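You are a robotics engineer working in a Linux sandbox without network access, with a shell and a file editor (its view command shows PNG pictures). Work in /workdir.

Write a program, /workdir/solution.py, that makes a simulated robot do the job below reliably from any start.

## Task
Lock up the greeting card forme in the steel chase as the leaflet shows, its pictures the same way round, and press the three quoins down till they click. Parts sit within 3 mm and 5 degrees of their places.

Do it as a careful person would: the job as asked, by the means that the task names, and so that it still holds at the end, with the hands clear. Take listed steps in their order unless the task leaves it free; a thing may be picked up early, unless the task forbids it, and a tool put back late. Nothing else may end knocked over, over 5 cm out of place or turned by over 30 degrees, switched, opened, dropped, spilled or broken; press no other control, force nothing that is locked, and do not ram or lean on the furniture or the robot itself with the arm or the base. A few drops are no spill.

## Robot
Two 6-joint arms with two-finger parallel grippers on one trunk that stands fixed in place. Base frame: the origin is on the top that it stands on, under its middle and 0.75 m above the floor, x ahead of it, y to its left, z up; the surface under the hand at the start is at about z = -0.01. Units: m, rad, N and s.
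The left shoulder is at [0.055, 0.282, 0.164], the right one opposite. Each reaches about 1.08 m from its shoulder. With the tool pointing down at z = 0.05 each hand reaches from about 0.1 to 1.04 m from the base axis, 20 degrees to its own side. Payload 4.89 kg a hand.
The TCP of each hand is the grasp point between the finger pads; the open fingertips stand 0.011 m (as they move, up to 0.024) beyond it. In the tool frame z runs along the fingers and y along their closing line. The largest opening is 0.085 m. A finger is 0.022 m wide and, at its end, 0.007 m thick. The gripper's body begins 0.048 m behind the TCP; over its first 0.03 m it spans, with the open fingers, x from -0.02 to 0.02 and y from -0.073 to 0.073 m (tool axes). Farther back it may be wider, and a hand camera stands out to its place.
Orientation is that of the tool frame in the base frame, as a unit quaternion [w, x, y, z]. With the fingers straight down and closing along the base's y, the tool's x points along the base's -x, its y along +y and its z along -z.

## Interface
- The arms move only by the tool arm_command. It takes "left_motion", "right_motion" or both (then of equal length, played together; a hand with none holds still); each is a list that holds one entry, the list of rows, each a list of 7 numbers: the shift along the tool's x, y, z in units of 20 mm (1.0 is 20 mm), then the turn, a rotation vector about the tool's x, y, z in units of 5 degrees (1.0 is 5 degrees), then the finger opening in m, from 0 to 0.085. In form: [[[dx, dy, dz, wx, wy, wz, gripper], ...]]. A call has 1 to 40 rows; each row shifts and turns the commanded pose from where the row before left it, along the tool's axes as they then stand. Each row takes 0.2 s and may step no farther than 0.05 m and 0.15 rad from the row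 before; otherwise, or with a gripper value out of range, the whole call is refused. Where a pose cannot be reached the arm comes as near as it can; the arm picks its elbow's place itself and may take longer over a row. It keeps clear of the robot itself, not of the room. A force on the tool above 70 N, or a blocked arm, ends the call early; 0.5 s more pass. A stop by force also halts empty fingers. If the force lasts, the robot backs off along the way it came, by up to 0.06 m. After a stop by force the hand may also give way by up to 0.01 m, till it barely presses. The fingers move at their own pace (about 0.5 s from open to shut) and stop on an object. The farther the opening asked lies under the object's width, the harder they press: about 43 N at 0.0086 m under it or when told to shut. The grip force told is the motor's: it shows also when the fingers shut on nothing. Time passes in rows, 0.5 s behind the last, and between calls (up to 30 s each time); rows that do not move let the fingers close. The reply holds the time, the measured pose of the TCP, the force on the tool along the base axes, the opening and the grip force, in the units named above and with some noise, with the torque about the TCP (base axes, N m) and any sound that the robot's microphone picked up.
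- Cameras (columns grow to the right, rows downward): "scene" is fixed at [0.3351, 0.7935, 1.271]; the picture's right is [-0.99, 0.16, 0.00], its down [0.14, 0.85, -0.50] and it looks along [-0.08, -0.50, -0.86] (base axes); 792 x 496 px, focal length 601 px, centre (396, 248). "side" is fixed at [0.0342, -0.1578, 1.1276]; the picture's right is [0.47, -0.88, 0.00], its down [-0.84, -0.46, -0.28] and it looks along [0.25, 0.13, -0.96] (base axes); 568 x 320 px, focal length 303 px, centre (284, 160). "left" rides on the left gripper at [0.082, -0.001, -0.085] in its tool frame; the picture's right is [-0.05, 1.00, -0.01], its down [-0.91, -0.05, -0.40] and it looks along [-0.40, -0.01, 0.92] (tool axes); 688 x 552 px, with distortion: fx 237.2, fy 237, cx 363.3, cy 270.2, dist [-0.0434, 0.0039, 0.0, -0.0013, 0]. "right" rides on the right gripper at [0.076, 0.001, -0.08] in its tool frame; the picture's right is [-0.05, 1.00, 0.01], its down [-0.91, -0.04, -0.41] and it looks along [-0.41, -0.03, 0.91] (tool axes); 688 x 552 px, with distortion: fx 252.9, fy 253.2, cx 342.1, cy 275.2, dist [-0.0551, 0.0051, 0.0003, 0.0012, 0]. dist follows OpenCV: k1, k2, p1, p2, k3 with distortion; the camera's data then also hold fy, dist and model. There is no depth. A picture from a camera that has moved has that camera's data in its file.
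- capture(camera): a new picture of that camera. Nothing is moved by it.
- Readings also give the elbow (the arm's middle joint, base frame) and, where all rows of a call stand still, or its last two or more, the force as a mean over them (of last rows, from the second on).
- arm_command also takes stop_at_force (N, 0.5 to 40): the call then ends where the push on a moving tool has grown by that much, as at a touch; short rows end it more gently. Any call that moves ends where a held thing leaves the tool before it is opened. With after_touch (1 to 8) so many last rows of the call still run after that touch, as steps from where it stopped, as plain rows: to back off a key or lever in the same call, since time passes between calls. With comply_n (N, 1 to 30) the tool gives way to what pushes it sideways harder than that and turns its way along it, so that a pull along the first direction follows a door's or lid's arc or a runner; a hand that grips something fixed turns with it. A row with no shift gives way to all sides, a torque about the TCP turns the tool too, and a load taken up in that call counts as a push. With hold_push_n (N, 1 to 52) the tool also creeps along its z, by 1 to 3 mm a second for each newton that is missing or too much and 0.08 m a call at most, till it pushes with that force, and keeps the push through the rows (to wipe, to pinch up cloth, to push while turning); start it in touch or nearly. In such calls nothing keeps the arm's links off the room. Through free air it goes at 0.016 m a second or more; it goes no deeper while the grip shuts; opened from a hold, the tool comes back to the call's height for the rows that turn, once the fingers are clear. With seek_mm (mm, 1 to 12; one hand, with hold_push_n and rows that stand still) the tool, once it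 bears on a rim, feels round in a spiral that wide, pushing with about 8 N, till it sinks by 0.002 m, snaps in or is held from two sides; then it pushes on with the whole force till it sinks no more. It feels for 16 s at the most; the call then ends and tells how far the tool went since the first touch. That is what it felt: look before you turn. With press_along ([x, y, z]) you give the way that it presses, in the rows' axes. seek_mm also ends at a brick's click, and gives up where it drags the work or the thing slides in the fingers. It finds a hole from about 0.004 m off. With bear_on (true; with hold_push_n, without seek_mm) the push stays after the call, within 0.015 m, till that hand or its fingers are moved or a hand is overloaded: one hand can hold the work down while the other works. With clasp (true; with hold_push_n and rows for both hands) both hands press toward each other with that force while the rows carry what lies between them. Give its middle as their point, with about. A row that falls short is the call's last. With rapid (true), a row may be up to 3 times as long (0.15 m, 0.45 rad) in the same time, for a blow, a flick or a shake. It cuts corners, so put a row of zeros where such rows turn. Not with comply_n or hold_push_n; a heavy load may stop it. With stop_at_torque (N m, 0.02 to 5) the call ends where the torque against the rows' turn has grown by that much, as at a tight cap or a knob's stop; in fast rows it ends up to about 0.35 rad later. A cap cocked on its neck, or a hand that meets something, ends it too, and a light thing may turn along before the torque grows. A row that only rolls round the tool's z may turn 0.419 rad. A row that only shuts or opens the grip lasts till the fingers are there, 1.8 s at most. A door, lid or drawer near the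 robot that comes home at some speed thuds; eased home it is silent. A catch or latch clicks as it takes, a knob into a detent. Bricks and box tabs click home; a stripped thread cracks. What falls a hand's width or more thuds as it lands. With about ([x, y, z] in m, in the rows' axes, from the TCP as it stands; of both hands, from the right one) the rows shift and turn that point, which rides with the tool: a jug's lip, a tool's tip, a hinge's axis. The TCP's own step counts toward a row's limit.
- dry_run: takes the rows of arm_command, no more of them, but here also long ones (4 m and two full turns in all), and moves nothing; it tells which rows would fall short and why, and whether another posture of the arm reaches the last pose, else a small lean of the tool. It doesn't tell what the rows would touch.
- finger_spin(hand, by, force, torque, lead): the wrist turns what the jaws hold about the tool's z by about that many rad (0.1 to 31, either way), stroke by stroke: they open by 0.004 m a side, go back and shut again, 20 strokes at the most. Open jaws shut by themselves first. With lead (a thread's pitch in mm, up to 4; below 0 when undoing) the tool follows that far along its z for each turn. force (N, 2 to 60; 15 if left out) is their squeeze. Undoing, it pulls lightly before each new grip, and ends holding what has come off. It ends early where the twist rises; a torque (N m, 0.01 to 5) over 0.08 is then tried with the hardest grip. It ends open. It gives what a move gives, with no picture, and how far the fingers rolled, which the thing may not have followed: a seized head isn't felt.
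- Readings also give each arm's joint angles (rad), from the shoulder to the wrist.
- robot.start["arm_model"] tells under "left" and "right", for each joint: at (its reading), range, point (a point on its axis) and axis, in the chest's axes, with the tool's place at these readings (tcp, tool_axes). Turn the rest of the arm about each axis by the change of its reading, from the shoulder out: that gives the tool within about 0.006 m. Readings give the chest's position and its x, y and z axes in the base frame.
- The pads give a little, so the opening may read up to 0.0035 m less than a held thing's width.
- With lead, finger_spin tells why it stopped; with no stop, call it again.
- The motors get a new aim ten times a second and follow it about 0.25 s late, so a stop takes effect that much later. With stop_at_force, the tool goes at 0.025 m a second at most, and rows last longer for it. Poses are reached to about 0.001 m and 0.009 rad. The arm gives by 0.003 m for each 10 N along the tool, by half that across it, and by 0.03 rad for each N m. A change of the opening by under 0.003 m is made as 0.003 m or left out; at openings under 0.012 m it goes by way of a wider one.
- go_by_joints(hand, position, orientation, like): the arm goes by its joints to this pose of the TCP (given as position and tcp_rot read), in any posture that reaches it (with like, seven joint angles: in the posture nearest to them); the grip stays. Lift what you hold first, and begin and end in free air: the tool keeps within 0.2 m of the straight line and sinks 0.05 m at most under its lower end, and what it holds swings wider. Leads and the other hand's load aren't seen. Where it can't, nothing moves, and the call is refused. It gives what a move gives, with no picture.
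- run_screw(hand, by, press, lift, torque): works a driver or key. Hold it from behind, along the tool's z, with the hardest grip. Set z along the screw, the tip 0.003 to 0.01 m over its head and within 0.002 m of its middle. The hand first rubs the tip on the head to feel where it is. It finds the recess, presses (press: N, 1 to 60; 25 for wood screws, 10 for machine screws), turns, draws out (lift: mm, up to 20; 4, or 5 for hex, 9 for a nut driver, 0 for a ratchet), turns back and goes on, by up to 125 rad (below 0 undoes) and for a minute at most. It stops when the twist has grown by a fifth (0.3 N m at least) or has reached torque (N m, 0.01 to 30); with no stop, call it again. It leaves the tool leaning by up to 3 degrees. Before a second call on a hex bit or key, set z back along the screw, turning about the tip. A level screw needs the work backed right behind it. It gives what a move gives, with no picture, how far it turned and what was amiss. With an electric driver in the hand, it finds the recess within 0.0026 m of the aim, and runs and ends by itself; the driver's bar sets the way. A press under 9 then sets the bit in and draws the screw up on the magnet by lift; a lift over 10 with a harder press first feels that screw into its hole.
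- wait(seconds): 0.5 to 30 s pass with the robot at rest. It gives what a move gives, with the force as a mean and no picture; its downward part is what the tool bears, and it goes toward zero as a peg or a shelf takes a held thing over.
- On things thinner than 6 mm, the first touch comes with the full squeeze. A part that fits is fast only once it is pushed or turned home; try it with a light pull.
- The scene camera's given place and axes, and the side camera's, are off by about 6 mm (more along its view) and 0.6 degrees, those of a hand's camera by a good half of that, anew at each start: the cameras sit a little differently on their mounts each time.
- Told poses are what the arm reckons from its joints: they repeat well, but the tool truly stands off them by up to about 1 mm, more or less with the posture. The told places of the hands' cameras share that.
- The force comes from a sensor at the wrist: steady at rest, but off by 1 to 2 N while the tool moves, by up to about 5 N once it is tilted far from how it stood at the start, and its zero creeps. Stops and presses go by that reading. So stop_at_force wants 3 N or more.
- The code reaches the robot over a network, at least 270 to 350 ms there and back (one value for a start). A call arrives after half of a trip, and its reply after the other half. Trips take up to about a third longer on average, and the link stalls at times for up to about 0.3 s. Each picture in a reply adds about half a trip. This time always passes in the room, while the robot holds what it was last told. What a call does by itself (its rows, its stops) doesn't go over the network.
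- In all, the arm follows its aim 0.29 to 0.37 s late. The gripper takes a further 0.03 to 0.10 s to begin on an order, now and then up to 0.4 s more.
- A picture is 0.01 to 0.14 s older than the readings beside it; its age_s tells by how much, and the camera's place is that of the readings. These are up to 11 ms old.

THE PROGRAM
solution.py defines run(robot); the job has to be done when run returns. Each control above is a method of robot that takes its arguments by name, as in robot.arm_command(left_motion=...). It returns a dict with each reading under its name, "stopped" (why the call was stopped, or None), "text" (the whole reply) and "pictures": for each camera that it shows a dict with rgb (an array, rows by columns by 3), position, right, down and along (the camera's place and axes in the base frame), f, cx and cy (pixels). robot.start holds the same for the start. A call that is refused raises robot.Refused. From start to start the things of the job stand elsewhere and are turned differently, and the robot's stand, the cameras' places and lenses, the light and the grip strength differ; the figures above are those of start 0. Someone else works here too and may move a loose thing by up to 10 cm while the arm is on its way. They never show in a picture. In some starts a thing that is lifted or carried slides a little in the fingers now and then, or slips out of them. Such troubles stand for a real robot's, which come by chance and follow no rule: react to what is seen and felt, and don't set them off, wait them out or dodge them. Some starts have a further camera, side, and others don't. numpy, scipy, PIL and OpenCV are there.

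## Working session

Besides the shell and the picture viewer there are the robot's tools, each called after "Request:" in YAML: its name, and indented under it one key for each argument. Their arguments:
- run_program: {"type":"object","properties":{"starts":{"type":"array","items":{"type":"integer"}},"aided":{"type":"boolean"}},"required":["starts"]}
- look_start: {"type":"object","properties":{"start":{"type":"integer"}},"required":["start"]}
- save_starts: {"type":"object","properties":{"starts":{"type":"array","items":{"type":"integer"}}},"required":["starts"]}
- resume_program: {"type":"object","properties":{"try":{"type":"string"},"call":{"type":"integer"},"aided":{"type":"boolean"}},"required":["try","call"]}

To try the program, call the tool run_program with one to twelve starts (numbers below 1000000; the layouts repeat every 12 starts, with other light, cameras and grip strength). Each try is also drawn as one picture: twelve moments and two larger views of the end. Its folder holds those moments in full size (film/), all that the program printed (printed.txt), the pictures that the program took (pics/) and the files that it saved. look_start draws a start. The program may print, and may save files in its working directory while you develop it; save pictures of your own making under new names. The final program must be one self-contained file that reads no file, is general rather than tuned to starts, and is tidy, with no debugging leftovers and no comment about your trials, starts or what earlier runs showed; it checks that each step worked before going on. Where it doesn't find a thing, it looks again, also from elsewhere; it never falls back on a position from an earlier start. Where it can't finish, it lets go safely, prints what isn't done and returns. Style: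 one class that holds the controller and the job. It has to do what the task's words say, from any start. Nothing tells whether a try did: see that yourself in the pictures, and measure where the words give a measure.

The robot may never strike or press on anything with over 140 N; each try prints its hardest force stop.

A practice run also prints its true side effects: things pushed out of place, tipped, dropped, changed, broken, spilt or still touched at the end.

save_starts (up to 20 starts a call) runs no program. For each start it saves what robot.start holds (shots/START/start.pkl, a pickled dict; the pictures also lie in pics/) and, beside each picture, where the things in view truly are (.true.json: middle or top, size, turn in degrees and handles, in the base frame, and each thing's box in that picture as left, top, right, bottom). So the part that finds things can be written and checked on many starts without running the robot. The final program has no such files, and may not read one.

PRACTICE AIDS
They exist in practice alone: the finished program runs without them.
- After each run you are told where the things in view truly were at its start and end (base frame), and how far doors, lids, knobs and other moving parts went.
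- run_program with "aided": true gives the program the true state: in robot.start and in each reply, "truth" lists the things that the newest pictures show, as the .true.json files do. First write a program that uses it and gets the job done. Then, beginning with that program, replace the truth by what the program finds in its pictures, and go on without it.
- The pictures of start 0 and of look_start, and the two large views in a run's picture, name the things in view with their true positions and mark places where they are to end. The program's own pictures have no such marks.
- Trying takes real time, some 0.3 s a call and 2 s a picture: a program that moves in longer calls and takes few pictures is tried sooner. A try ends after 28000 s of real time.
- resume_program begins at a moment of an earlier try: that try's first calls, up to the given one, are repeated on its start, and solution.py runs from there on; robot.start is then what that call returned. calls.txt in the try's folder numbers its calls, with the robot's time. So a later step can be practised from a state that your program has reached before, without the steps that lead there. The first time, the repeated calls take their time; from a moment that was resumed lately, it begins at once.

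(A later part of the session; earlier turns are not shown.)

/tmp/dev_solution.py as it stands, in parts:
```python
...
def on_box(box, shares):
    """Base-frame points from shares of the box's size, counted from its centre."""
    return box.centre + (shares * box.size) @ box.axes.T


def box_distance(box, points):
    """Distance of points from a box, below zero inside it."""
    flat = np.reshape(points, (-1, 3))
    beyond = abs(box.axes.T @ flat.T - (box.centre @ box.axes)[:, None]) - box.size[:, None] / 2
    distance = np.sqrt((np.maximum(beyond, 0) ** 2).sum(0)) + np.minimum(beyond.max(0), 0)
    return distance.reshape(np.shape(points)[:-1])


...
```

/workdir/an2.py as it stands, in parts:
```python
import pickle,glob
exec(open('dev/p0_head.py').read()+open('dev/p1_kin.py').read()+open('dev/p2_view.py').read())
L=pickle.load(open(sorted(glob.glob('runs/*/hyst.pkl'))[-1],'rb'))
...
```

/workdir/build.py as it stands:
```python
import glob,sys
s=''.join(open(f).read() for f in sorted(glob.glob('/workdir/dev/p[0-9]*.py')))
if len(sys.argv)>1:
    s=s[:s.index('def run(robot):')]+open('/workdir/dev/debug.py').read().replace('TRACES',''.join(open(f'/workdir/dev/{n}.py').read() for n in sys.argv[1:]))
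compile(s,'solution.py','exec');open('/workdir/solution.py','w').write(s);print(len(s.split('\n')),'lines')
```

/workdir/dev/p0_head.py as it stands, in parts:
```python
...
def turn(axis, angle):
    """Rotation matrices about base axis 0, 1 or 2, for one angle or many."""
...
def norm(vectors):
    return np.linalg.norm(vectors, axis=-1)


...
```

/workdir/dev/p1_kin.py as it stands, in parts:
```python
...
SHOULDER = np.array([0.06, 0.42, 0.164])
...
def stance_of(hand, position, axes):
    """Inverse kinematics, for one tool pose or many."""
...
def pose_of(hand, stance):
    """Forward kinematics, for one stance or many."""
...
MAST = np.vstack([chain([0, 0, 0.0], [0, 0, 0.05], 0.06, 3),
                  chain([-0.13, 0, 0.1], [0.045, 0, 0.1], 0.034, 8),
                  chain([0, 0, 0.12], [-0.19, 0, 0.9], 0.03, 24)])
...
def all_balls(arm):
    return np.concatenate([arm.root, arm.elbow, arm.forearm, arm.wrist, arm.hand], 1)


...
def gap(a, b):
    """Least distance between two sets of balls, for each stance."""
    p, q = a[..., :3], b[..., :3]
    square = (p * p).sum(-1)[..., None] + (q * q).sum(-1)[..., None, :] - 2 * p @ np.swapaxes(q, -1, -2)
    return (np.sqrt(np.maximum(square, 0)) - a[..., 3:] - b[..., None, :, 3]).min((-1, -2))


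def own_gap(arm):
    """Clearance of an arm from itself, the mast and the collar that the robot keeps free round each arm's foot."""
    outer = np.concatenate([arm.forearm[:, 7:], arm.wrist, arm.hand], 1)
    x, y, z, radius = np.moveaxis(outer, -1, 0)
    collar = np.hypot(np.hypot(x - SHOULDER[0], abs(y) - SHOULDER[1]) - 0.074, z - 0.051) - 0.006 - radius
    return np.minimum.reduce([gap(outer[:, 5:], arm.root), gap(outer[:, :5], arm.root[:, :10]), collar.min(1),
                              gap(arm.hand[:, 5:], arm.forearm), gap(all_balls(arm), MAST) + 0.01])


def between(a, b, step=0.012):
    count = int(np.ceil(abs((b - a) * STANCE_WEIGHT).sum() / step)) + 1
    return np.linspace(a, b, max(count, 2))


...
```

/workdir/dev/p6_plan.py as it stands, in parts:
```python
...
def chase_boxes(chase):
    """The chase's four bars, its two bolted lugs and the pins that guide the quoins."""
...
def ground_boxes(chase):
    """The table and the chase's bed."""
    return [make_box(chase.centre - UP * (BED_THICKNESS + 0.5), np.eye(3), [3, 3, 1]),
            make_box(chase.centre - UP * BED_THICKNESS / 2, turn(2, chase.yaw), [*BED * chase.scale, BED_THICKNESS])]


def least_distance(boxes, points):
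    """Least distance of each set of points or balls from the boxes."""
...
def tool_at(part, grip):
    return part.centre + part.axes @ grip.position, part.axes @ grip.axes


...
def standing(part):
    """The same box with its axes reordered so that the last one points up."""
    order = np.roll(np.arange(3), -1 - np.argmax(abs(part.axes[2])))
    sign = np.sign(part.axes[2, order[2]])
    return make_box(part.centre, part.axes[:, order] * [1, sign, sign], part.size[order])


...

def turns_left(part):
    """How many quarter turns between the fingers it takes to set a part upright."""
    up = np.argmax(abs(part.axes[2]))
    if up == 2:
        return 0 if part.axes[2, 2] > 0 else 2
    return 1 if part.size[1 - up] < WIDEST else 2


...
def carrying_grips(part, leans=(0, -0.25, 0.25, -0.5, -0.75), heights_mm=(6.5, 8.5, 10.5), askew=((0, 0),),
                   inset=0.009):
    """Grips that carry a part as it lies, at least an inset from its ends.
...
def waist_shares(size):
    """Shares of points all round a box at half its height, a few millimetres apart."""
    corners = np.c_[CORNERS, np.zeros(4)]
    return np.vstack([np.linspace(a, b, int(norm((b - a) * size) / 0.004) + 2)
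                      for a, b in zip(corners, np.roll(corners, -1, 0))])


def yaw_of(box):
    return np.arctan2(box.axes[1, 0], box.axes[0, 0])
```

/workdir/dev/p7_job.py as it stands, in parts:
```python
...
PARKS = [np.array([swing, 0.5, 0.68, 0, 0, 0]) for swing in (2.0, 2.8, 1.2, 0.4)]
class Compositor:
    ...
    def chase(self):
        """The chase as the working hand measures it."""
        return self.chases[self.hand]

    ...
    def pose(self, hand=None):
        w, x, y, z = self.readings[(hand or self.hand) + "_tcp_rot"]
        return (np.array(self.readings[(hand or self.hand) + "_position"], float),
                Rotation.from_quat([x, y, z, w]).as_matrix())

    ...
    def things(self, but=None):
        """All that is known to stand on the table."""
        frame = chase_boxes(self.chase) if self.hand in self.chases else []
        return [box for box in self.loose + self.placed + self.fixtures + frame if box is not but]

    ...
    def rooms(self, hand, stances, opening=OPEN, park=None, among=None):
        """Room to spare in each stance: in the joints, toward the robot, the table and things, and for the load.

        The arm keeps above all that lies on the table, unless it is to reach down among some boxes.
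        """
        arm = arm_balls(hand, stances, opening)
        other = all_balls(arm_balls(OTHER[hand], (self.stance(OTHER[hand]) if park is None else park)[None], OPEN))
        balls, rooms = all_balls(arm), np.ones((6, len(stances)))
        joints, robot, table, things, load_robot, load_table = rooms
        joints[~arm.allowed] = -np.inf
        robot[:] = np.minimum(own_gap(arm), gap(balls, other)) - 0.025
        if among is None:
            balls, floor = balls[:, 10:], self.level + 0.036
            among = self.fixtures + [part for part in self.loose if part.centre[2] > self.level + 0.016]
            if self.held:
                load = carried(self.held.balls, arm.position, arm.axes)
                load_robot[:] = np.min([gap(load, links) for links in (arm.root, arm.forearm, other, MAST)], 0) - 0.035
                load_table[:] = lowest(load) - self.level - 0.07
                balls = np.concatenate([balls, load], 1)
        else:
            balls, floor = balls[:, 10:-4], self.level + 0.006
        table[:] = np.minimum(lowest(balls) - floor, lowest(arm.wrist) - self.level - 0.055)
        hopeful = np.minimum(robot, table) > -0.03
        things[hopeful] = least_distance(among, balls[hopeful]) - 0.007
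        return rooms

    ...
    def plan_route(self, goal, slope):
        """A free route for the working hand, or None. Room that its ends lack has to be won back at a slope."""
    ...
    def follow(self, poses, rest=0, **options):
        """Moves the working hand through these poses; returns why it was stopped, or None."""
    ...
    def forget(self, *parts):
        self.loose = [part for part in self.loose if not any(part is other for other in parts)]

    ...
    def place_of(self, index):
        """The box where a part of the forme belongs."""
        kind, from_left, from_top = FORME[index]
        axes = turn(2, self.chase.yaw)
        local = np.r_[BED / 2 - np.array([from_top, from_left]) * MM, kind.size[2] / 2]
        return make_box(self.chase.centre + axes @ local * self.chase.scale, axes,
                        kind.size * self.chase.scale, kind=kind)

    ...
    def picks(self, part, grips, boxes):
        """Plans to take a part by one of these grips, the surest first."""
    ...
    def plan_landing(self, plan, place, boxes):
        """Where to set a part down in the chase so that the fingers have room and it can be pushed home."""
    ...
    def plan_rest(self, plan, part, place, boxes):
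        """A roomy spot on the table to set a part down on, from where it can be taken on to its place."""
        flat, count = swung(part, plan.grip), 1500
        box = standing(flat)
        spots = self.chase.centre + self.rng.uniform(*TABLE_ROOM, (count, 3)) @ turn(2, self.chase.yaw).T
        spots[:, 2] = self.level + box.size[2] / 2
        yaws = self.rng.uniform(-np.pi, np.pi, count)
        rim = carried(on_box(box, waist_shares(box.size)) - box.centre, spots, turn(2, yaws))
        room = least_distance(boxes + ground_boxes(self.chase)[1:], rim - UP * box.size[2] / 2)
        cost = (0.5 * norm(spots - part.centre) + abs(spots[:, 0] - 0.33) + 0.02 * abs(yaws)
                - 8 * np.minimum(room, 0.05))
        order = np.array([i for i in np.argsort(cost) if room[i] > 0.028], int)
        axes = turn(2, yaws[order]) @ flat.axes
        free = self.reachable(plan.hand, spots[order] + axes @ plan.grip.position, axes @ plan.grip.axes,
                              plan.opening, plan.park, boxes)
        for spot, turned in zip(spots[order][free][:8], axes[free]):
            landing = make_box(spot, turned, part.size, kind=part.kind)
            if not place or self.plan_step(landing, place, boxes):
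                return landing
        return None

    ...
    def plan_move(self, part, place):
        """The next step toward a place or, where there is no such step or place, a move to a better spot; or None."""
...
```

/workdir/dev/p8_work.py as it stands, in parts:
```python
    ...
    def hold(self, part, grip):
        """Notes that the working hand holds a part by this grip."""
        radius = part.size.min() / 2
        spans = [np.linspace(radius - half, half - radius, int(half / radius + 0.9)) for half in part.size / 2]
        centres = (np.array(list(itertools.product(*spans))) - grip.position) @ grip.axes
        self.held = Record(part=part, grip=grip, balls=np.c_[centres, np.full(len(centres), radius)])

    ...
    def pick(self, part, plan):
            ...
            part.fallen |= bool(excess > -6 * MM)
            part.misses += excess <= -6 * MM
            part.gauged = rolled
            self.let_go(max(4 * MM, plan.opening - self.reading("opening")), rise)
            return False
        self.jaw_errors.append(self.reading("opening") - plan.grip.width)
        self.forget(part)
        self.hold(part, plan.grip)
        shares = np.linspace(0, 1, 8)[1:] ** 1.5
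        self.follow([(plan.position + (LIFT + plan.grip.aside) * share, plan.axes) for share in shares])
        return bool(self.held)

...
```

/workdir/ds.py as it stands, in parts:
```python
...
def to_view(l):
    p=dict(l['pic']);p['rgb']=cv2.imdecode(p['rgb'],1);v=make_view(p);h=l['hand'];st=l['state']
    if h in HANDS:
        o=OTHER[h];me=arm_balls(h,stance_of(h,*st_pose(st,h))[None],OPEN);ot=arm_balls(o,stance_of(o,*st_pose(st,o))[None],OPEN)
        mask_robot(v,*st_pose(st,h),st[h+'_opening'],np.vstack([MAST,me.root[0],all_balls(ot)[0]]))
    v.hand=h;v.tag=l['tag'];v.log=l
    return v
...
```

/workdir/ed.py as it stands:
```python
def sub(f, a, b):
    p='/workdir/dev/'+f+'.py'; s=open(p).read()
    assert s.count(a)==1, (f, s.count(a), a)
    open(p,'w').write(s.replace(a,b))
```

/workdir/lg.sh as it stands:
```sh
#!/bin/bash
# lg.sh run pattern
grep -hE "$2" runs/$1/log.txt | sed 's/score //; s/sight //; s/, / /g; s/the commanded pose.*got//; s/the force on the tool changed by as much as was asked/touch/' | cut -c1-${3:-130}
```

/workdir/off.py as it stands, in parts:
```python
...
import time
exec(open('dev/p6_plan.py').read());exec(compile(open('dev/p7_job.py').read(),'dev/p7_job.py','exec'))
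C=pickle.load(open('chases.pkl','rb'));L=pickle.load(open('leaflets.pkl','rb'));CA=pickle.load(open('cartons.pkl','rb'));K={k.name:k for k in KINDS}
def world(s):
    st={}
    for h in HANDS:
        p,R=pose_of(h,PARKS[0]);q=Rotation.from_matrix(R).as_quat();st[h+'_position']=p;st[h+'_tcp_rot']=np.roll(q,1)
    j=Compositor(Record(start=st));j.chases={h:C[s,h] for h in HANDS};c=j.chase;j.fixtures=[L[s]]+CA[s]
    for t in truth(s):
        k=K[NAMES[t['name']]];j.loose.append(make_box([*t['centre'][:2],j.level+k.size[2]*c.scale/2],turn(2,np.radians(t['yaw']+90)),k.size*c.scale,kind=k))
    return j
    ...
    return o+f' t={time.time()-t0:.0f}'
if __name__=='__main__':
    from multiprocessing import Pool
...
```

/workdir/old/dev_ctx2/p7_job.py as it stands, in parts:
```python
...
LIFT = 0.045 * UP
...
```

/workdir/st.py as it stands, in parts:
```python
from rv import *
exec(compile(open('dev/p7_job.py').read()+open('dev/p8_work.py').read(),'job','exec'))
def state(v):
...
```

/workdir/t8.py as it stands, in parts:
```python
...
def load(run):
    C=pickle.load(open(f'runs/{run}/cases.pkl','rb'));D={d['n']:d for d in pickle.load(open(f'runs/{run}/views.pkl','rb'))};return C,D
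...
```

Request:
resume_program:
  try: "031_start307"
  call: 138

```text
start 307: the program ran to its end; ended at 390 s after 2 calls; force stops 0; side effects: fo luck is still touched; picture: runs/034_start307/film.png
truly, at the start (base frame, m): long wooden stick middle [0.342, 0.251, -0.001], turned 85.0 degrees; copper lantern die middle [0.117, 0.101, 0.002], turned 92.0 degrees; green spacer middle [0.138, -0.113, 0.0], turned 33.0 degrees; big brass die middle [0.092, 0.295, 0.002], turned -129.0 degrees; green spacer middle [0.03, 0.193, 0.0], turned 12.0 degrees; copper lantern die middle [0.241, -0.518, 0.002], turned -28.0 degrees; long wooden stick middle [0.185, 0.243, -0.001], turned -98.0 degrees; black quad middle [0.186, -0.328, 0.0], turned 144.0 degrees; long brass die middle [0.225, 0.154, 0.002], turned 88.0 degrees; small coin die middle [0.237, -0.399, 0.002], turned -149.0 degrees; black quad middle [0.392, 0.039, 0.0], turned 136.0 degrees; long wooden stick middle [0.448, 0.224, -0.001], turned 131.0 degrees; dark side stick middle [0.363, -0.207, -0.001], turned 121.0 degrees; red spring quoin middle [0.318, -0.307, 0.0], turned 113.0 degrees; red spring quoin middle [0.249, 0.282, 0.0], turned -61.0 degrees; blue spring quoin middle [0.182, -0.207, 0.0], turned -92.0 degrees
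truly, at the end (base frame, m): long wooden stick middle [0.327, -0.033, 0.004], turned -91.0 degrees; copper lantern die middle [0.296, 0.033, 0.007], turned -91.0 degrees; green spacer middle [0.296, 0.007, 0.005], turned -91.0 degrees; big brass die middle [0.292, -0.05, 0.043], turned -90.0 degrees; green spacer middle [0.03, 0.193, 0.0], turned 12.0 degrees; copper lantern die middle [0.241, -0.518, 0.002], turned -28.0 degrees; long wooden stick middle [0.185, 0.243, -0.001], turned -98.0 degrees; black quad middle [0.186, -0.328, 0.0], turned 144.0 degrees; long brass die middle [0.225, 0.154, 0.002], turned 88.0 degrees; small coin die middle [0.237, -0.399, 0.002], turned -149.0 degrees; black quad middle [0.392, 0.039, 0.0], turned 136.0 degrees; long wooden stick middle [0.448, 0.224, -0.001], turned 131.0 degrees; dark side stick middle [0.363, -0.207, -0.001], turned 121.0 degrees; red spring quoin middle [0.318, -0.307, 0.0], turned 113.0 degrees; red spring quoin middle [0.249, 0.282, 0.0], turned -61.0 degrees; blue spring quoin middle [0.182, -0.207, 0.0], turned -92.0 degrees
[0.3015, -0.0505, 0.0609] [-0.019, 0.992, 0.0, -0.128] 0.0636 [0.1, 0.2, -2.8] [-0.04, 0.02, 0.01] 34.8
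['clock: 389.1']
```

View /workdir/runs/033_start307/peek.png

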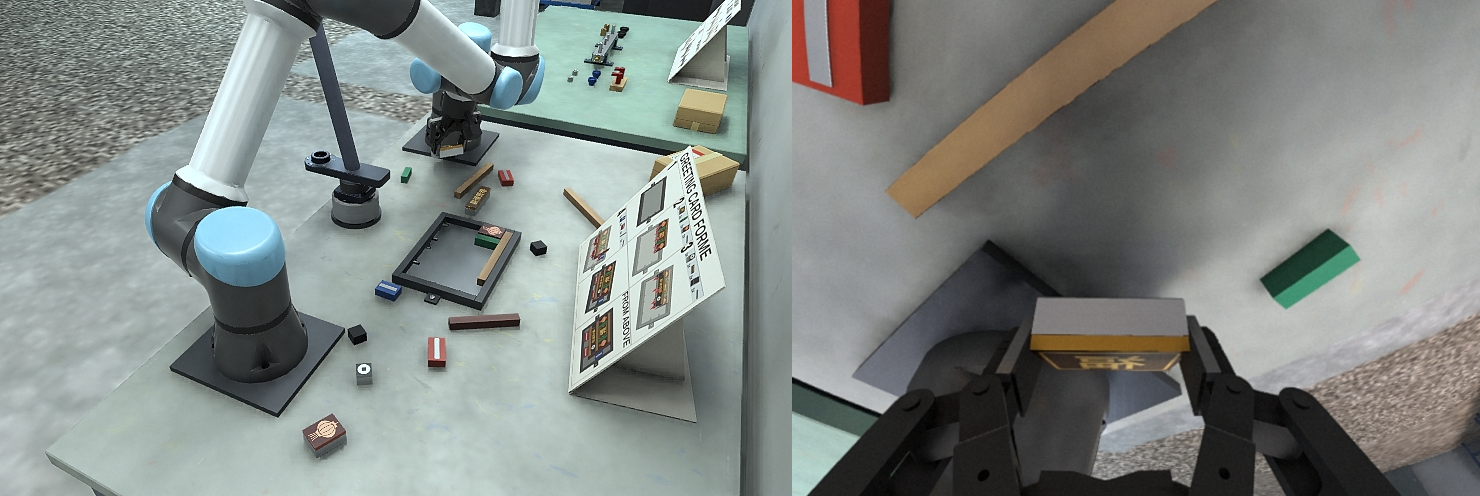

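```bash
cd /workdir; grep -n "def rooms\|def plan_route" dev/p7_job.py; python - <<'E'
import pickle
s=pickle.load(open('shots/7/start.pkl','rb'))
print(s['arm_model']['left'])
E
```

```text
75:    def rooms(self, hand, stances, opening=OPEN, park=None, among=None):
105:    def plan_route(self, goal, slope):
{'at': [0.09512, 0.08203, 0.0, 1.54793, 1.62961, 1.5708, 0.09547], 'range': [[-2.96706, 2.96706], [-1.65806, 1.95477], [0.0, 0.0], [0.03491, 2.86234], [-1.15192, 4.76475], [-2.96706, 2.96706], [-3.05433, 3.05433]], 'point': [[0.06, 0.42, 0.0], [0.0469, 0.2826, 0.0], [0.0469, 0.2826, 0.0], [0.094, 0.4097, 0.4236], [0.4835, 0.3725, 0.4004], [0.4715, 0.2461, 0.4004], [0.571, 0.2366, 0.3004]], 'axis': [[0.0, 0.0, -1.0], [0.095, 0.9955, 0.0], [0.0, 0.0, 0.0], [0.095, 0.9955, 0.0], [-0.095, -0.9955, 0.0], [0.9955, -0.095, -0.0004], [0.0004, 0.0, 1.0]], 'slides': [False, False, False, False, False, False, False], 'tcp': [0.5709, 0.2366, 0.1583], 'tool_axes': [[-1.0, -0.0003, 0.0004], [-0.0003, 1.0, 0.0], [-0.0004, 0.0, -1.0]]}
```

```bash
cd /workdir && export OMP_NUM_THREADS=1 && cat > e1.py <<'E'
from ed import sub
s = open('dev/p1_kin.py').read()
old = s[s.index("def own_gap(arm):"):s.index("def between(a, b")]
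sub('p1_kin', old, '''def collar_gap(balls):
    """Least distance of balls from the collars that have to stay free round the arms' feet."""
    x, y, z, radius = np.moveaxis(balls, -1, 0)
    return (np.hypot(np.hypot(x - SHOULDER[0], abs(y) - SHOULDER[1]) - 0.074, z - 0.051) - 0.006 - radius).min(-1)


def own_gap(arm):
    """Clearance of an arm from itself, the mast and the collars."""
    outer = np.concatenate([arm.forearm[:, 7:], arm.wrist, arm.hand], 1)
    return np.minimum.reduce([gap(outer[:, 5:], arm.root), gap(outer[:, :5], arm.root[:, :10]), collar_gap(outer),
                              gap(arm.hand[:, 5:], arm.forearm), gap(all_balls(arm), MAST) + 0.01])


''')
sub('p7_job', """                load_robot[:] = np.min([gap(load, links) for links in (arm.root, arm.forearm, other, MAST)], 0) - 0.035
""", """                gaps = [gap(load, links) for links in (arm.root, arm.forearm, other, MAST)]
                load_robot[:] = np.min([*gaps, collar_gap(load) - 0.012], 0) - 0.035
""")
sub('p6_plan', '''def turns_left(part):''', '''def way_from_foot(part):
    """The shift that takes a part out from under the collar round the nearer arm's foot."""
    box = standing(part)
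    foot = np.array([SHOULDER[0], np.copysign(SHOULDER[1], box.centre[1]), box.centre[2]])
    away = (on_box(box, np.clip((foot - box.centre) @ box.axes / box.size, -0.5, 0.5)) - foot) * (1 - UP)
    return away * max(0.0, 0.116 / max(norm(away), 0.05) - 1)


def turns_left(part):''')
sub('p8_work', """        shares = np.linspace(0, 1, 8)[1:] ** 1.5
        self.follow([(plan.position + (LIFT + plan.grip.aside) * share, plan.axes) for share in shares])
""", """        shares = np.linspace(0, 1, 8)[1:, None] ** 1.5
        ways = (LIFT + plan.grip.aside) * shares + way_from_foot(part) * np.minimum(1, 4 * shares)
        self.follow([(plan.position + way, plan.axes) for way in ways])
""")
sub('p7_job', "room = least_distance(boxes + ground_boxes(self.chase)[1:], rim", "room = least_distance(boxes + PLATES + ground_boxes(self.chase)[1:], rim")
E
python e1.py; cat > t29.py <<'E'
from off import *
def job(s):
    j=world(s);o=f'{s}: ';t0=time.time();kinds={}
    def put(h,st):
        q=pose_of(h,st);j.readings[h+'_position']=q[0];j.readings[h+'_tcp_rot']=np.roll(Rotation.from_matrix(q[1]).as_quat(),1);j.readings[h+'_opening']=0.0
    def go(goal,tag):
        nonlocal o
        t=time.time()
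        for slope in (0.3,0.15,0):
            r=j.plan_route(goal,slope)
            if r: break
        if slope<.3 or time.time()-t>2: o+=f' {tag}:slope{slope}{"" if r else " FAIL"}({time.time()-t:.0f}s)'
        kinds[tag[0],r and min(len(r),5)]=kinds.get((tag[0],r and min(len(r),5)),0)+1
        put(j.hand,goal)
    for h in HANDS: put(h,PARKS[0])
    for i,(k,_,_) in enumerate(FORME):
        p=[p for p in j.loose if p.kind is k][0];pl=j.place_of(i);P=j.plan_move(p,pl)
        if P is None: o+=f' [{i} NONE]'
        else:
            j.hand=P.hand;put(OTHER[P.hand],P.park);j.openings[j.hand]=P.opening
            go(stance_of(j.hand,P.position+LIFT+P.grip.aside,P.axes),f'e{i}')
            w=way_from_foot(p)
            if norm(w): o+=f' away{i}={norm(w)*1e3:.0f}'
            put(j.hand,stance_of(j.hand,P.position+LIFT+P.grip.aside+w,P.axes));j.forget(p);j.hold(p,P.grip)
            pos,ax=tool_at(P.landing,P.grip);go(stance_of(j.hand,pos+LIFT,ax),f'c{i}');j.held=None
        j.forget(p);j.placed.append(pl)
    return o+f' t={time.time()-t0:.0f} {sorted(kinds.items(),key=str)}'
exec(compile(open('dev/p7_job.py').read()+open('dev/p8_work.py').read(),'job','exec'))
if __name__=='__main__':
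    from multiprocessing import Pool
    for o in Pool(2).imap(job,range(12)): print(o.replace("'",""))
E
python t29.py
```

```text
multiprocessing.pool.RemoteTraceback: 
"""
Traceback (most recent call last):
  File "/workdir/t29.py", line 24, in job
    put(j.hand,stance_of(j.hand,P.position+LIFT+P.grip.aside+w,P.axes));j.forget(p);j.hold(p,P.grip)
                                                                                    ^^^^^^
AttributeError: 'Compositor' object has no attribute 'hold'. Did you mean: 'held'?
"""

The above exception was the direct cause of the following exception:

Traceback (most recent call last):
  File "/workdir/t29.py", line 31, in <module>
    for o in Pool(2).imap(job,range(12)): print(o.replace("'",""))
             ~~~~~~~~~~~~^^^^^^^^^^^^^^^
AttributeError: 'Compositor' object has no attribute 'hold'
```

```bash
cd /workdir && export OMP_NUM_THREADS=1 && sed -i "s#exec(compile(open('dev/p7_job.py').read(),'dev/p7_job.py','exec'))#exec(compile(open('dev/p7_job.py').read()+open('dev/p8_work.py').read(),'job','exec'))#" off.py && sed -i "/^exec(compile/d" t29.py && python t29.py
```

```text
0:  c6:slope0.15(8s) t=33 [((c, 3), 1), ((c, 4), 14), ((c, 5), 1), ((e, 2), 12), ((e, 3), 3), ((e, 4), 1)]
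1:  away1=20 away4=7 t=18 [((c, 3), 3), ((c, 4), 13), ((e, 2), 13), ((e, 3), 2), ((e, 4), 1)]
2:  away3=19 away7=30 t=15 [((c, 3), 3), ((c, 4), 13), ((e, 2), 12), ((e, 3), 2), ((e, 4), 2)]
3:  away13=19 t=19 [((c, 3), 3), ((c, 4), 13), ((e, 2), 11), ((e, 3), 3), ((e, 4), 2)]
4:  away0=8 t=19 [((c, 3), 2), ((c, 4), 14), ((e, 2), 13), ((e, 3), 3)]
5:  away0=6 t=19 [((c, 3), 2), ((c, 4), 14), ((e, 2), 14), ((e, 3), 2)]
6:  t=18 [((c, 4), 16), ((e, 2), 12), ((e, 3), 3), ((e, 4), 1)]
7:  away3=24 t=25 [((c, 4), 16), ((e, 2), 13), ((e, 3), 3)]
8:  away7=8 t=18 [((c, 3), 1), ((c, 4), 15), ((e, 2), 14), ((e, 3), 2)]
9:  away1=4 t=12 [((c, 3), 3), ((c, 4), 12), ((c, 5), 1), ((e, 2), 14), ((e, 4), 2)]
10:  away8=26 t=25 [((c, 3), 2), ((c, 4), 13), ((c, 5), 1), ((e, 2), 15), ((e, 4), 1)]
11:  t=17 [((c, 4), 16), ((e, 2), 13), ((e, 3), 2), ((e, 4), 1)]
```

```bash
cd /workdir && sed -i "s|^traced('pick', .*|traced('pick', lambda s, r, p, plan: '%s open-width %s rolled %s F %.0f away %.0f' % (r, mm(s.reading('opening') - plan.grip.width), p.gauged, norm(s.reading('contact_force')), 1000 * norm(way_from_foot(p))))|" dev/traces.py && python build.py traces && rm -rf old/dev_ctx6b && cp -r dev old/dev_ctx6b
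```

```text
2123 lines
```

Request:
run_program:
  starts: [312,313,314,315,319,322]

```text
start 312: the program ran to its end; ended at 1201 s after 463 calls; force stops 0; side effects: none; picture: runs/035_start312/film.png
truly, at the start (base frame, m): long wooden stick middle [0.185, 0.17, -0.001], turned 83.0 degrees; copper lantern die middle [0.237, -0.478, 0.002], turned -96.0 degrees; green spacer middle [0.459, -0.072, 0.0], turned 102.0 degrees; big brass die middle [0.296, -0.325, 0.002], turned -115.0 degrees; green spacer middle [0.229, 0.246, 0.0], turned 175.0 degrees; copper lantern die middle [0.375, -0.179, 0.002], turned -116.0 degrees; long wooden stick middle [0.444, 0.071, -0.001], turned -60.0 degrees; black quad middle [0.339, -0.368, 0.0], turned 80.0 degrees; long brass die middle [0.296, -0.216, 0.002], turned 149.0 degrees; small coin die middle [0.101, -0.001, 0.002], turned -111.0 degrees; black quad middle [0.195, -0.329, 0.0], turned -17.0 degrees; long wooden stick middle [0.226, 0.461, -0.001], turned -82.0 degrees; dark side stick middle [0.5, 0.323, -0.001], turned -74.0 degrees; red spring quoin middle [0.462, -0.325, 0.0], turned -135.0 degrees; red spring quoin middle [0.186, 0.298, 0.0], turned 2.0 degrees; blue spring quoin middle [0.488, -0.26, 0.0], turned 118.0 degrees
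truly, at the end (base frame, m): long wooden stick middle [0.369, 0.016, 0.004], turned -82.0 degrees; copper lantern die middle [0.347, -0.054, 0.007], turned -82.0 degrees; green spacer middle [0.343, -0.028, 0.005], turned 98.0 degrees; big brass die middle [0.337, 0.012, 0.007], turned -82.0 degrees; green spacer middle [0.331, 0.053, 0.005], turned 98.0 degrees; copper lantern die middle [0.328, 0.079, 0.007], turned -82.0 degrees; long wooden stick middle [0.305, 0.007, 0.004], turned -82.0 degrees; black quad middle [0.295, -0.068, 0.005], turned 8.0 degrees; long brass die middle [0.283, 0.017, 0.007], turned -82.0 degrees; small coin die middle [0.292, -0.044, 0.007], turned 8.0 degrees; black quad middle [0.274, 0.077, 0.005], turned -82.0 degrees; long wooden stick middle [0.265, 0.001, 0.004], turned 98.0 degrees; dark side stick middle [0.33, -0.085, 0.004], turned -82.0 degrees; red spring quoin middle [0.248, -0.049, 0.005], turned 98.0 degrees; red spring quoin middle [0.235, 0.04, 0.005], turned -82.0 degrees; blue spring quoin middle [0.333, -0.107, 0.005], turned 98.0 degrees
The forme is locked up and all three quoins have clicked.
calls 463 pictures 72 cpu 136 clock 1200.5

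start 313: the program ran to its end; ended at 1354 s after 506 calls; force stops 0; side effects: none; picture: runs/035_start313/film.png
truly, at the start (base frame, m): long wooden stick middle [0.242, -0.389, -0.001], turned 91.0 degrees; copper lantern die middle [0.402, -0.236, 0.002], turned 64.0 degrees; green spacer middle [0.133, -0.31, 0.0], turned 150.0 degrees; big brass die middle [0.004, -0.192, 0.002], turned 82.0 degrees; green spacer middle [-0.073, -0.347, 0.0], turned 118.0 degrees; copper lantern die middle [0.165, -0.361, 0.002], turned -126.0 degrees; long wooden stick middle [0.125, 0.011, -0.001], turned 64.0 degrees; black quad middle [0.349, 0.091, 0.0], turned 62.0 degrees; long brass die middle [0.511, 0.254, 0.002], turned 3.0 degrees; small coin die middle [0.15, 0.141, 0.002], turned 78.0 degrees; black quad middle [0.076, -0.107, 0.0], turned 119.0 degrees; long wooden stick middle [0.545, 0.128, -0.001], turned -168.0 degrees; dark side stick middle [0.261, 0.126, -0.001], turned 151.0 degrees; red spring quoin middle [0.249, 0.289, 0.0], turned 76.0 degrees; red spring quoin middle [0.362, -0.293, 0.0], turned 18.0 degrees; blue spring quoin middle [0.084, -0.193, 0.0], turned -13.0 degrees
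truly, at the end (base frame, m): long wooden stick middle [0.201, -0.102, 0.004], turned -105.0 degrees; copper lantern die middle [0.283, -0.058, 0.007], turned -105.0 degrees; green spacer middle [0.277, -0.082, 0.005], turned 75.0 degrees; big brass die middle [0.267, -0.119, 0.007], turned -105.0 degrees; green spacer middle [0.258, -0.156, 0.005], turned 75.0 degrees; copper lantern die middle [0.251, -0.18, 0.007], turned -105.0 degrees; long wooden stick middle [0.297, -0.127, 0.004], turned -105.0 degrees; black quad middle [0.202, -0.173, 0.005], turned -15.0 degrees; long brass die middle [0.222, -0.095, 0.007], turned -105.0 degrees; small coin die middle [0.208, -0.151, 0.007], turned 75.0 degrees; black quad middle [0.237, -0.04, 0.005], turned 75.0 degrees; long wooden stick middle [0.238, -0.111, 0.004], turned 75.0 degrees; dark side stick middle [0.226, -0.2, 0.004], turned 75.0 degrees; red spring quoin middle [0.168, -0.139, 0.005], turned -105.0 degrees; red spring quoin middle [0.189, -0.057, 0.005], turned -105.0 degrees; blue spring quoin middle [0.22, -0.22, 0.005], turned -105.0 degrees
The forme is locked up and all three quoins have clicked.
calls 506 pictures 88 cpu 146 clock 1354.0

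start 314: the program ran to its end; ended at 1255 s after 460 calls; force stops 0; side effects: none; picture: runs/035_start314/film.png
truly, at the start (base frame, m): long wooden stick middle [0.203, 0.23, 0.002], turned -68.0 degrees; copper lantern die middle [0.226, 0.4, 0.005], turned 102.0 degrees; green spacer middle [0.313, -0.276, 0.003], turned 49.0 degrees; big brass die middle [0.108, -0.298, 0.005], turned -53.0 degrees; green spacer middle [0.362, -0.217, 0.003], turned 68.0 degrees; copper lantern die middle [0.256, -0.203, 0.005], turned -119.0 degrees; long wooden stick middle [0.389, 0.181, 0.002], turned 166.0 degrees; black quad middle [0.15, 0.371, 0.003], turned 103.0 degrees; long brass die middle [0.075, -0.176, 0.005], turned 144.0 degrees; small coin die middle [0.333, -0.456, 0.005], turned 157.0 degrees; black quad middle [0.387, -0.153, 0.003], turned 144.0 degrees; long wooden stick middle [0.346, 0.403, 0.002], turned 41.0 degrees; dark side stick middle [0.254, 0.263, 0.002], turned -1.0 degrees; red spring quoin middle [0.065, 0.276, 0.003], turned 50.0 degrees; red spring quoin middle [0.382, 0.106, 0.003], turned -93.0 degrees; blue spring quoin middle [0.418, -0.022, 0.003], turned 84.0 degrees
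truly, at the end (base frame, m): long wooden stick middle [0.239, 0.005, 0.007], turned -84.0 degrees; copper lantern die middle [0.315, -0.051, 0.01], turned -84.0 degrees; green spacer middle [0.304, 0.051, 0.008], turned -84.0 degrees; big brass die middle [0.308, 0.012, 0.01], turned -84.0 degrees; green spacer middle [0.312, -0.026, 0.008], turned -84.0 degrees; copper lantern die middle [0.301, 0.075, 0.01], turned -84.0 degrees; long wooden stick middle [0.338, 0.015, 0.007], turned 96.0 degrees; black quad middle [0.251, 0.076, 0.008], turned 96.0 degrees; long brass die middle [0.257, 0.018, 0.01], turned -84.0 degrees; small coin die middle [0.263, -0.039, 0.01], turned -174.0 degrees; black quad middle [0.266, -0.062, 0.008], turned 96.0 degrees; long wooden stick middle [0.277, 0.009, 0.007], turned -84.0 degrees; dark side stick middle [0.298, -0.078, 0.007], turned -84.0 degrees; red spring quoin middle [0.222, -0.042, 0.008], turned -84.0 degrees; red spring quoin middle [0.213, 0.042, 0.008], turned 96.0 degrees; blue spring quoin middle [0.3, -0.1, 0.008], turned -84.0 degrees
The forme is locked up and all three quoins have clicked.
calls 460 pictures 72 cpu 136 clock 1255.0

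start 315: the program ran to its end; ended at 1427 s after 520 calls; force stops 0; side effects: none; picture: runs/035_start315/film.png
truly, at the start (base frame, m): long wooden stick middle [0.406, 0.143, 0.002], turned -111.0 degrees; copper lantern die middle [0.22, -0.321, 0.005], turned -1.0 degrees; green spacer middle [0.45, 0.046, 0.003], turned 22.0 degrees; big brass die middle [-0.001, -0.229, 0.005], turned 74.0 degrees; green spacer middle [0.328, 0.026, 0.003], turned -61.0 degrees; copper lantern die middle [0.363, -0.292, 0.005], turned 130.0 degrees; long wooden stick middle [0.172, 0.288, 0.002], turned -158.0 degrees; black quad middle [0.329, -0.402, 0.003], turned 130.0 degrees; long brass die middle [0.263, -0.489, 0.005], turned 103.0 degrees; small coin die middle [0.448, -0.508, 0.005], turned -50.0 degrees; black quad middle [0.312, 0.36, 0.003], turned -145.0 degrees; long wooden stick middle [0.432, 0.321, 0.002], turned 111.0 degrees; dark side stick middle [0.154, -0.017, 0.002], turned -44.0 degrees; red spring quoin middle [0.154, -0.494, 0.003], turned -158.0 degrees; red spring quoin middle [0.2, 0.178, 0.003], turned 87.0 degrees; blue spring quoin middle [0.139, -0.168, 0.003], turned -27.0 degrees
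truly, at the end (base frame, m): long wooden stick middle [0.347, -0.113, 0.007], turned 89.0 degrees; copper lantern die middle [0.315, -0.175, 0.01], turned -91.0 degrees; green spacer middle [0.317, -0.074, 0.008], turned -91.0 degrees; big brass die middle [0.316, -0.112, 0.01], turned -91.0 degrees; green spacer middle [0.316, -0.15, 0.008], turned -91.0 degrees; copper lantern die middle [0.318, -0.049, 0.01], turned -91.0 degrees; long wooden stick middle [0.248, -0.111, 0.007], turned 89.0 degrees; black quad middle [0.269, -0.042, 0.008], turned 89.0 degrees; long brass die middle [0.267, -0.1, 0.01], turned -91.0 degrees; small coin die middle [0.266, -0.157, 0.01], turned 89.0 degrees; black quad middle [0.266, -0.18, 0.008], turned -91.0 degrees; long wooden stick middle [0.286, -0.112, 0.007], turned 89.0 degrees; dark side stick middle [0.295, -0.2, 0.007], turned 89.0 degrees; red spring quoin middle [0.225, -0.155, 0.008], turned 89.0 degrees; red spring quoin middle [0.227, -0.07, 0.008], turned -91.0 degrees; blue spring quoin middle [0.294, -0.221, 0.008], turned -91.0 degrees
The forme is locked up and all three quoins have clicked.
calls 520 pictures 95 cpu 157 clock 1427.1

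start 319: the program ran to its end; ended at 1409 s after 505 calls; force stops 0; side effects: none; picture: runs/035_start319/film.png
truly, at the start (base frame, m): long wooden stick middle [0.342, 0.251, -0.001], turned 85.0 degrees; copper lantern die middle [0.117, 0.101, 0.002], turned 93.0 degrees; green spacer middle [0.138, -0.113, 0.0], turned 33.0 degrees; big brass die middle [0.092, 0.295, 0.002], turned -129.0 degrees; green spacer middle [0.03, 0.193, 0.0], turned 12.0 degrees; copper lantern die middle [0.241, -0.518, 0.002], turned -28.0 degrees; long wooden stick middle [0.185, 0.243, -0.001], turned -98.0 degrees; black quad middle [0.186, -0.328, 0.0], turned 144.0 degrees; long brass die middle [0.225, 0.154, 0.002], turned 89.0 degrees; small coin die middle [0.237, -0.399, 0.002], turned -149.0 degrees; black quad middle [0.392, 0.039, 0.0], turned 136.0 degrees; long wooden stick middle [0.448, 0.225, -0.001], turned 131.0 degrees; dark side stick middle [0.363, -0.207, -0.001], turned 121.0 degrees; red spring quoin middle [0.319, -0.307, 0.0], turned 113.0 degrees; red spring quoin middle [0.249, 0.282, 0.0], turned -61.0 degrees; blue spring quoin middle [0.182, -0.207, 0.0], turned -92.0 degrees
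truly, at the end (base frame, m): long wooden stick middle [0.327, -0.033, 0.004], turned -91.0 degrees; copper lantern die middle [0.295, -0.097, 0.007], turned -91.0 degrees; green spacer middle [0.296, 0.008, 0.005], turned -91.0 degrees; big brass die middle [0.295, -0.032, 0.007], turned -91.0 degrees; green spacer middle [0.295, -0.072, 0.005], turned -91.0 degrees; copper lantern die middle [0.296, 0.033, 0.007], turned -91.0 degrees; long wooden stick middle [0.264, -0.032, 0.004], turned 89.0 degrees; black quad middle [0.243, -0.103, 0.005], turned 89.0 degrees; long brass die middle [0.244, -0.02, 0.007], turned -91.0 degrees; small coin die middle [0.244, -0.079, 0.007], turned 179.0 degrees; black quad middle [0.245, 0.04, 0.005], turned 89.0 degrees; long wooden stick middle [0.225, -0.032, 0.004], turned -91.0 degrees; dark side stick middle [0.274, -0.124, 0.004], turned 89.0 degrees; red spring quoin middle [0.202, 0.01, 0.005], turned 89.0 degrees; red spring quoin middle [0.201, -0.078, 0.005], turned -91.0 degrees; blue spring quoin middle [0.274, -0.146, 0.005], turned 89.0 degrees
The forme is locked up and all three quoins have clicked.
calls 505 pictures 90 cpu 175 clock 1409.3

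start 322: the program ran to its end; ended at 1231 s after 456 calls; force stops 0; side effects: none; picture: runs/035_start322/film.png
truly, at the start (base frame, m): long wooden stick middle [0.185, 0.271, 0.006], turned -117.0 degrees; copper lantern die middle [0.401, -0.178, 0.009], turned -152.0 degrees; green spacer middle [0.235, 0.46, 0.007], turned 62.0 degrees; big brass die middle [0.392, 0.272, 0.009], turned 125.0 degrees; green spacer middle [0.394, 0.009, 0.007], turned 25.0 degrees; copper lantern die middle [0.252, -0.164, 0.009], turned 179.0 degrees; long wooden stick middle [0.485, 0.432, 0.006], turned 76.0 degrees; black quad middle [0.349, -0.141, 0.007], turned 57.0 degrees; long brass die middle [0.053, 0.28, 0.009], turned 95.0 degrees; small coin die middle [0.163, -0.143, 0.009], turned -166.0 degrees; black quad middle [0.309, -0.331, 0.007], turned 7.0 degrees; long wooden stick middle [0.435, 0.172, 0.006], turned 68.0 degrees; dark side stick middle [0.43, -0.071, 0.006], turned 107.0 degrees; red spring quoin middle [0.097, 0.079, 0.007], turned -82.0 degrees; red spring quoin middle [0.061, -0.164, 0.007], turned 8.0 degrees; blue spring quoin middle [0.296, 0.352, 0.007], turned 18.0 degrees
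truly, at the end (base frame, m): long wooden stick middle [0.345, 0.071, 0.011], turned 92.0 degrees; copper lantern die middle [0.314, 0.004, 0.014], turned -88.0 degrees; green spacer middle [0.313, 0.03, 0.012], turned -88.0 degrees; big brass die middle [0.312, 0.071, 0.014], turned -88.0 degrees; green spacer middle [0.311, 0.112, 0.012], turned -88.0 degrees; copper lantern die middle [0.31, 0.138, 0.014], turned -88.0 degrees; long wooden stick middle [0.279, 0.07, 0.011], turned -88.0 degrees; black quad middle [0.257, 0.143, 0.012], turned -88.0 degrees; long brass die middle [0.259, 0.082, 0.014], turned -88.0 degrees; small coin die middle [0.26, 0.02, 0.014], turned -178.0 degrees; black quad middle [0.261, -0.004, 0.012], turned -88.0 degrees; long wooden stick middle [0.239, 0.068, 0.011], turned 92.0 degrees; dark side stick middle [0.294, -0.025, 0.011], turned -88.0 degrees; red spring quoin middle [0.213, 0.111, 0.012], turned -88.0 degrees; red spring quoin middle [0.216, 0.02, 0.012], turned 92.0 degrees; blue spring quoin middle [0.294, -0.048, 0.012], turned -88.0 degrees
The forme is locked up and all three quoins have clicked.
calls 456 pictures 74 cpu 176 clock 1231.3
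```

```bash
cd /workdir && cat > odd.sh <<'E'
#!/bin/bash
for d in runs/$1_start*; do echo "== ${d##*start}"; ./lg.sh ${d#runs/} 'leant|limit|LOST|NONE|DRAG|REJECTED|STRAY|ROUND|SHIFTED \[[0-9]|seat [0-9]+ False|pick False|measure False|find_slot False|look_at FAILED|push . False|F ([6-9]|[0-9]{2}) away|short ([6-9]|[0-9]{2})\.|pop|press False'"$2" 100; done
E
chmod +x odd.sh; ./odd.sh 035 '|away [1-9]'
```

```text
== 312
== 313
 113 l pick True open-width 0.1 rolled False F 2 away 7 
 192 l pick True open-width 0.3 rolled False F 2 away 20 
 239 l pick False open-width 20.0 rolled False F 2 away 0 
 445 r lower short 12.2 
 467 l lower short 11.2 
== 314
 127 l pick True open-width -0.1 rolled False F 3 away 20 
 223 l pick True open-width -0.0 rolled False F 6 away 29 
== 315
 422 r pick True open-width 0.0 rolled False F 1 away 18 
 423 r lower LOST 
 440 r look_round ROUND [264.8 -553.6] red quoin 2/2 (7s)
== 319
  86 r lower LOST 
 103 r look_round ROUND [396.7 -327.5] lantern die 2/2 (10s)
 172 r pick True open-width 0.1 rolled False F 3 away 24 
 198 r lower LOST 
 215 r look_round ROUND [113.0 154.6] green spacer 2/2 (8s)
== 322
 247 r pick True open-width -0.0 rolled False F 3 away 26 
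```

```bash
cd /workdir && export OMP_NUM_THREADS=1 && cat > t30.py <<'E'
from off import *
R=[];F=[];G=[];M=[];X=[]
for s in range(12):
    j=world(s)
    for p in j.loose:
        rim=on_box(p,waist_shares(p.size))
        R.append(norm(p.centre[:2]));F.append(min(norm(rim[:,:2]-[.06,y]).min() for y in(-.42,.42)));M.append(norm(rim[:,:2]).min())
        G.append((least_distance([q for q in j.loose if q is not p],rim),least_distance(chase_boxes(j.chase),rim),least_distance(j.fixtures,rim)));X.append(p.centre)
G=np.array(G);X=np.array(X)
for n,v in (('r',R),('foot',F),('mast',M),('part',G[:,0]),('chase',G[:,1]),('fixt',G[:,2]),('x',X[:,0]),('|y|',abs(X[:,1]))): print(n,(np.percentile(v,[0,1,3,10,50,90,97,100])*1000).round())
E
python t30.py
```

```text
r [101. 118. 130. 196. 416. 565. 629. 699.]
foot [ 86.  92. 105. 148. 287. 450. 514. 590.]
mast [ 86. 101. 118. 171. 385. 534. 590. 666.]
part [ 16.  16.  17.  21.  50. 102. 134. 154.]
chase [  2.   3.   6.  18.  92. 248. 300. 338.]
fixt [ 16.  21.  34.  58. 230. 403. 445. 507.]
x [-73.   4.  43. 108. 306. 459. 503. 552.]
|y| [  1.  11.  22.  71. 234. 422. 490. 582.]
```

```bash
cd /workdir && export OMP_NUM_THREADS=1 && cat > t31.py <<'E'
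from off import *
import sys
X=np.array([p.centre[:2] for s in range(12) for p in world(s).loose])
def rworld(n):
    rng=np.random.default_rng(n);j=world(n%12);parts,j.loose=j.loose,[]
    for p in parts:
        while True:
            p.centre[:2]=X[rng.integers(len(X))]*[1,rng.choice([-1,1])]+rng.normal(size=2)*0.025;p.axes=turn(2,rng.uniform(0,7))
            rim=on_box(p,waist_shares(p.size))
            if min(norm(rim[:,:2]-[.06,y]).min() for y in(-.42,.42))>.086 and norm(rim[:,:2]).min()>.086 and least_distance(j.loose+j.fixtures,rim)>.016 and least_distance(chase_boxes(j.chase),rim)>.002 and box_distance(ground_boxes(j.chase)[1],p.centre)>.014: break
        j.loose.append(p)
    return j
def job(s):
    j=rworld(s);o='';t0=time.time()
    def put(h,st):
        q=pose_of(h,st);j.readings[h+'_position']=q[0];j.readings[h+'_tcp_rot']=np.roll(Rotation.from_matrix(q[1]).as_quat(),1);j.readings[h+'_opening']=0.0
    def go(goal,tag):
        nonlocal o
        for slope in (0.3,0.15,0):
            r=j.plan_route(goal,slope)
            if r: break
        if not r: o+=f' {tag}:FAIL'
        put(j.hand,goal)
    for h in HANDS: put(h,PARKS[0])
    for i,(k,_,_) in enumerate(FORME):
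        p=[p for p in j.loose if p.kind is k][0];pl=j.place_of(i);j.deadline=time.process_time()+100
        try: P=j.plan_move(p,pl)
        except RuntimeError: P=None;o+=' TIMEOUT'
        if P is None:
            rim=on_box(p,waist_shares(p.size))
            o+=f' [{i} {k.name} NONE {p.centre[:2].round(3)} foot {min(norm(rim[:,:2]-[.06,y]).min() for y in(-.42,.42)):.3f} mast {norm(rim[:,:2]).min():.3f} fix {least_distance(j.fixtures,rim):.3f} chase {least_distance(chase_boxes(j.chase),rim):.3f}]'
        else:
            j.hand=P.hand;put(OTHER[P.hand],P.park);j.openings[j.hand]=P.opening
            go(stance_of(j.hand,P.position+LIFT+P.grip.aside,P.axes),f'e{i}')
            put(j.hand,stance_of(j.hand,P.position+LIFT+P.grip.aside+way_from_foot(p),P.axes));j.forget(p);j.hold(p,P.grip)
            pos,ax=tool_at(P.landing,P.grip);go(stance_of(j.hand,pos+LIFT,ax),f'c{i}');j.held=None
        j.forget(p);j.placed.append(pl)
    return o and f'{s}:{o}'
if __name__=='__main__':
    from multiprocessing import Pool
    for o in Pool(2).imap(job,range(*map(int,sys.argv[1:3]))):
        if o: print(o,flush=True)
    print('done')
E
timeout 570 python t31.py 0 40
```

```text
5: TIMEOUT [12 side stick NONE [0.049 0.248] foot 0.165 mast 0.240 fix 0.483 chase 0.223]
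done
```

```bash
cd /workdir && export OMP_NUM_THREADS=1 && cat > t32.py <<'E'
from t31 import *
j=rworld(5)
for i,(k,_,_) in enumerate(FORME[:12]):
    p=[p for p in j.loose if p.kind is k][0];j.forget(p);j.placed.append(j.place_of(i))
p=[p for p in j.loose if p.kind is SIDE_STICK][0];pl=j.place_of(12);print(j.chase.scale,np.degrees(yaw_of(p)))
t=time.time();n=0;ok=[]
for P in j.picks(p,carrying_grips(p),j.things(p)):
    n+=1
    if j.plan_landing(P,pl,j.things(p)): ok.append((n,P.hand,round(P.cost,1)))
print(n,ok[:5],time.time()-t)
w=world(5);p=[p for p in w.loose if p.kind is SIDE_STICK][0];j.loose=[]
t=time.time();n=0;ok=[]
for P in j.picks(p,carrying_grips(p),j.things(p)):
    n+=1
    if j.plan_landing(P,pl,j.things(p)): ok.append((n,P.hand,round(P.cost,1),(P.grip.position*1000).round().tolist()))
print(n,len(ok),ok[:8],time.time()-t)
E
python t32.py; grep -h "look_closely side stick" runs/03[15]*/log.txt | awk '{print $NF, $(NF-1)}' | tr '\n' ';'; grep -h "calibrate" runs/031*/log.txt | awk '{print $10}' | tr '\n' ' '
```

```text
0.9392953957920498 0.48115764393478583
1035 [(295, 'right', np.float64(5.4)), (298, 'right', np.float64(5.4)), (303, 'right', np.float64(5.4)), (306, 'right', np.float64(5.4)), (326, 'right', np.float64(5.7))] 17.86469554901123
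2050 32 [(344, 'left', np.float64(4.9), [-42.0, -0.0, 28.0]), (345, 'left', np.float64(4.9), [-42.0, 0.0, 28.0]), (381, 'left', np.float64(5.2), [-48.0, -0.0, 28.0]), (382, 'left', np.float64(5.2), [-48.0, 0.0, 28.0]), (410, 'right', np.float64(5.4), [-42.0, -0.0, 28.0]), (411, 'right', np.float64(5.4), [-42.0, 0.0, 28.0]), (435, 'right', np.float64(5.7), [-48.0, -0.0, 28.0]), (436, 'right', np.float64(5.7), [-48.0, 0.0, 28.0])] 31.66713833808899
(3s) 5.2;(4s) 4.2;4.7 cost;4.2 cost;4.2 cost;4.2 cost;4.2 cost;(3s) 4.2;(3s) 4.5;4.2 cost;5.2 cost;4.9 cost;5.2 cost;4.2 cost;4.2 cost;4.2 cost;4.2 cost;5.2 cost;1.0265 1.0256 0.9606 0.9604 0.9693 0.9682 0.9594 0.9605 0.9947 0.9999 0.9310 0.9336 0.9458 0.9482 0.9963 0.9989 0.9683 0.9711 0.9883 0.9892 1.0322 1.0328 0.9608 0.9612 
```

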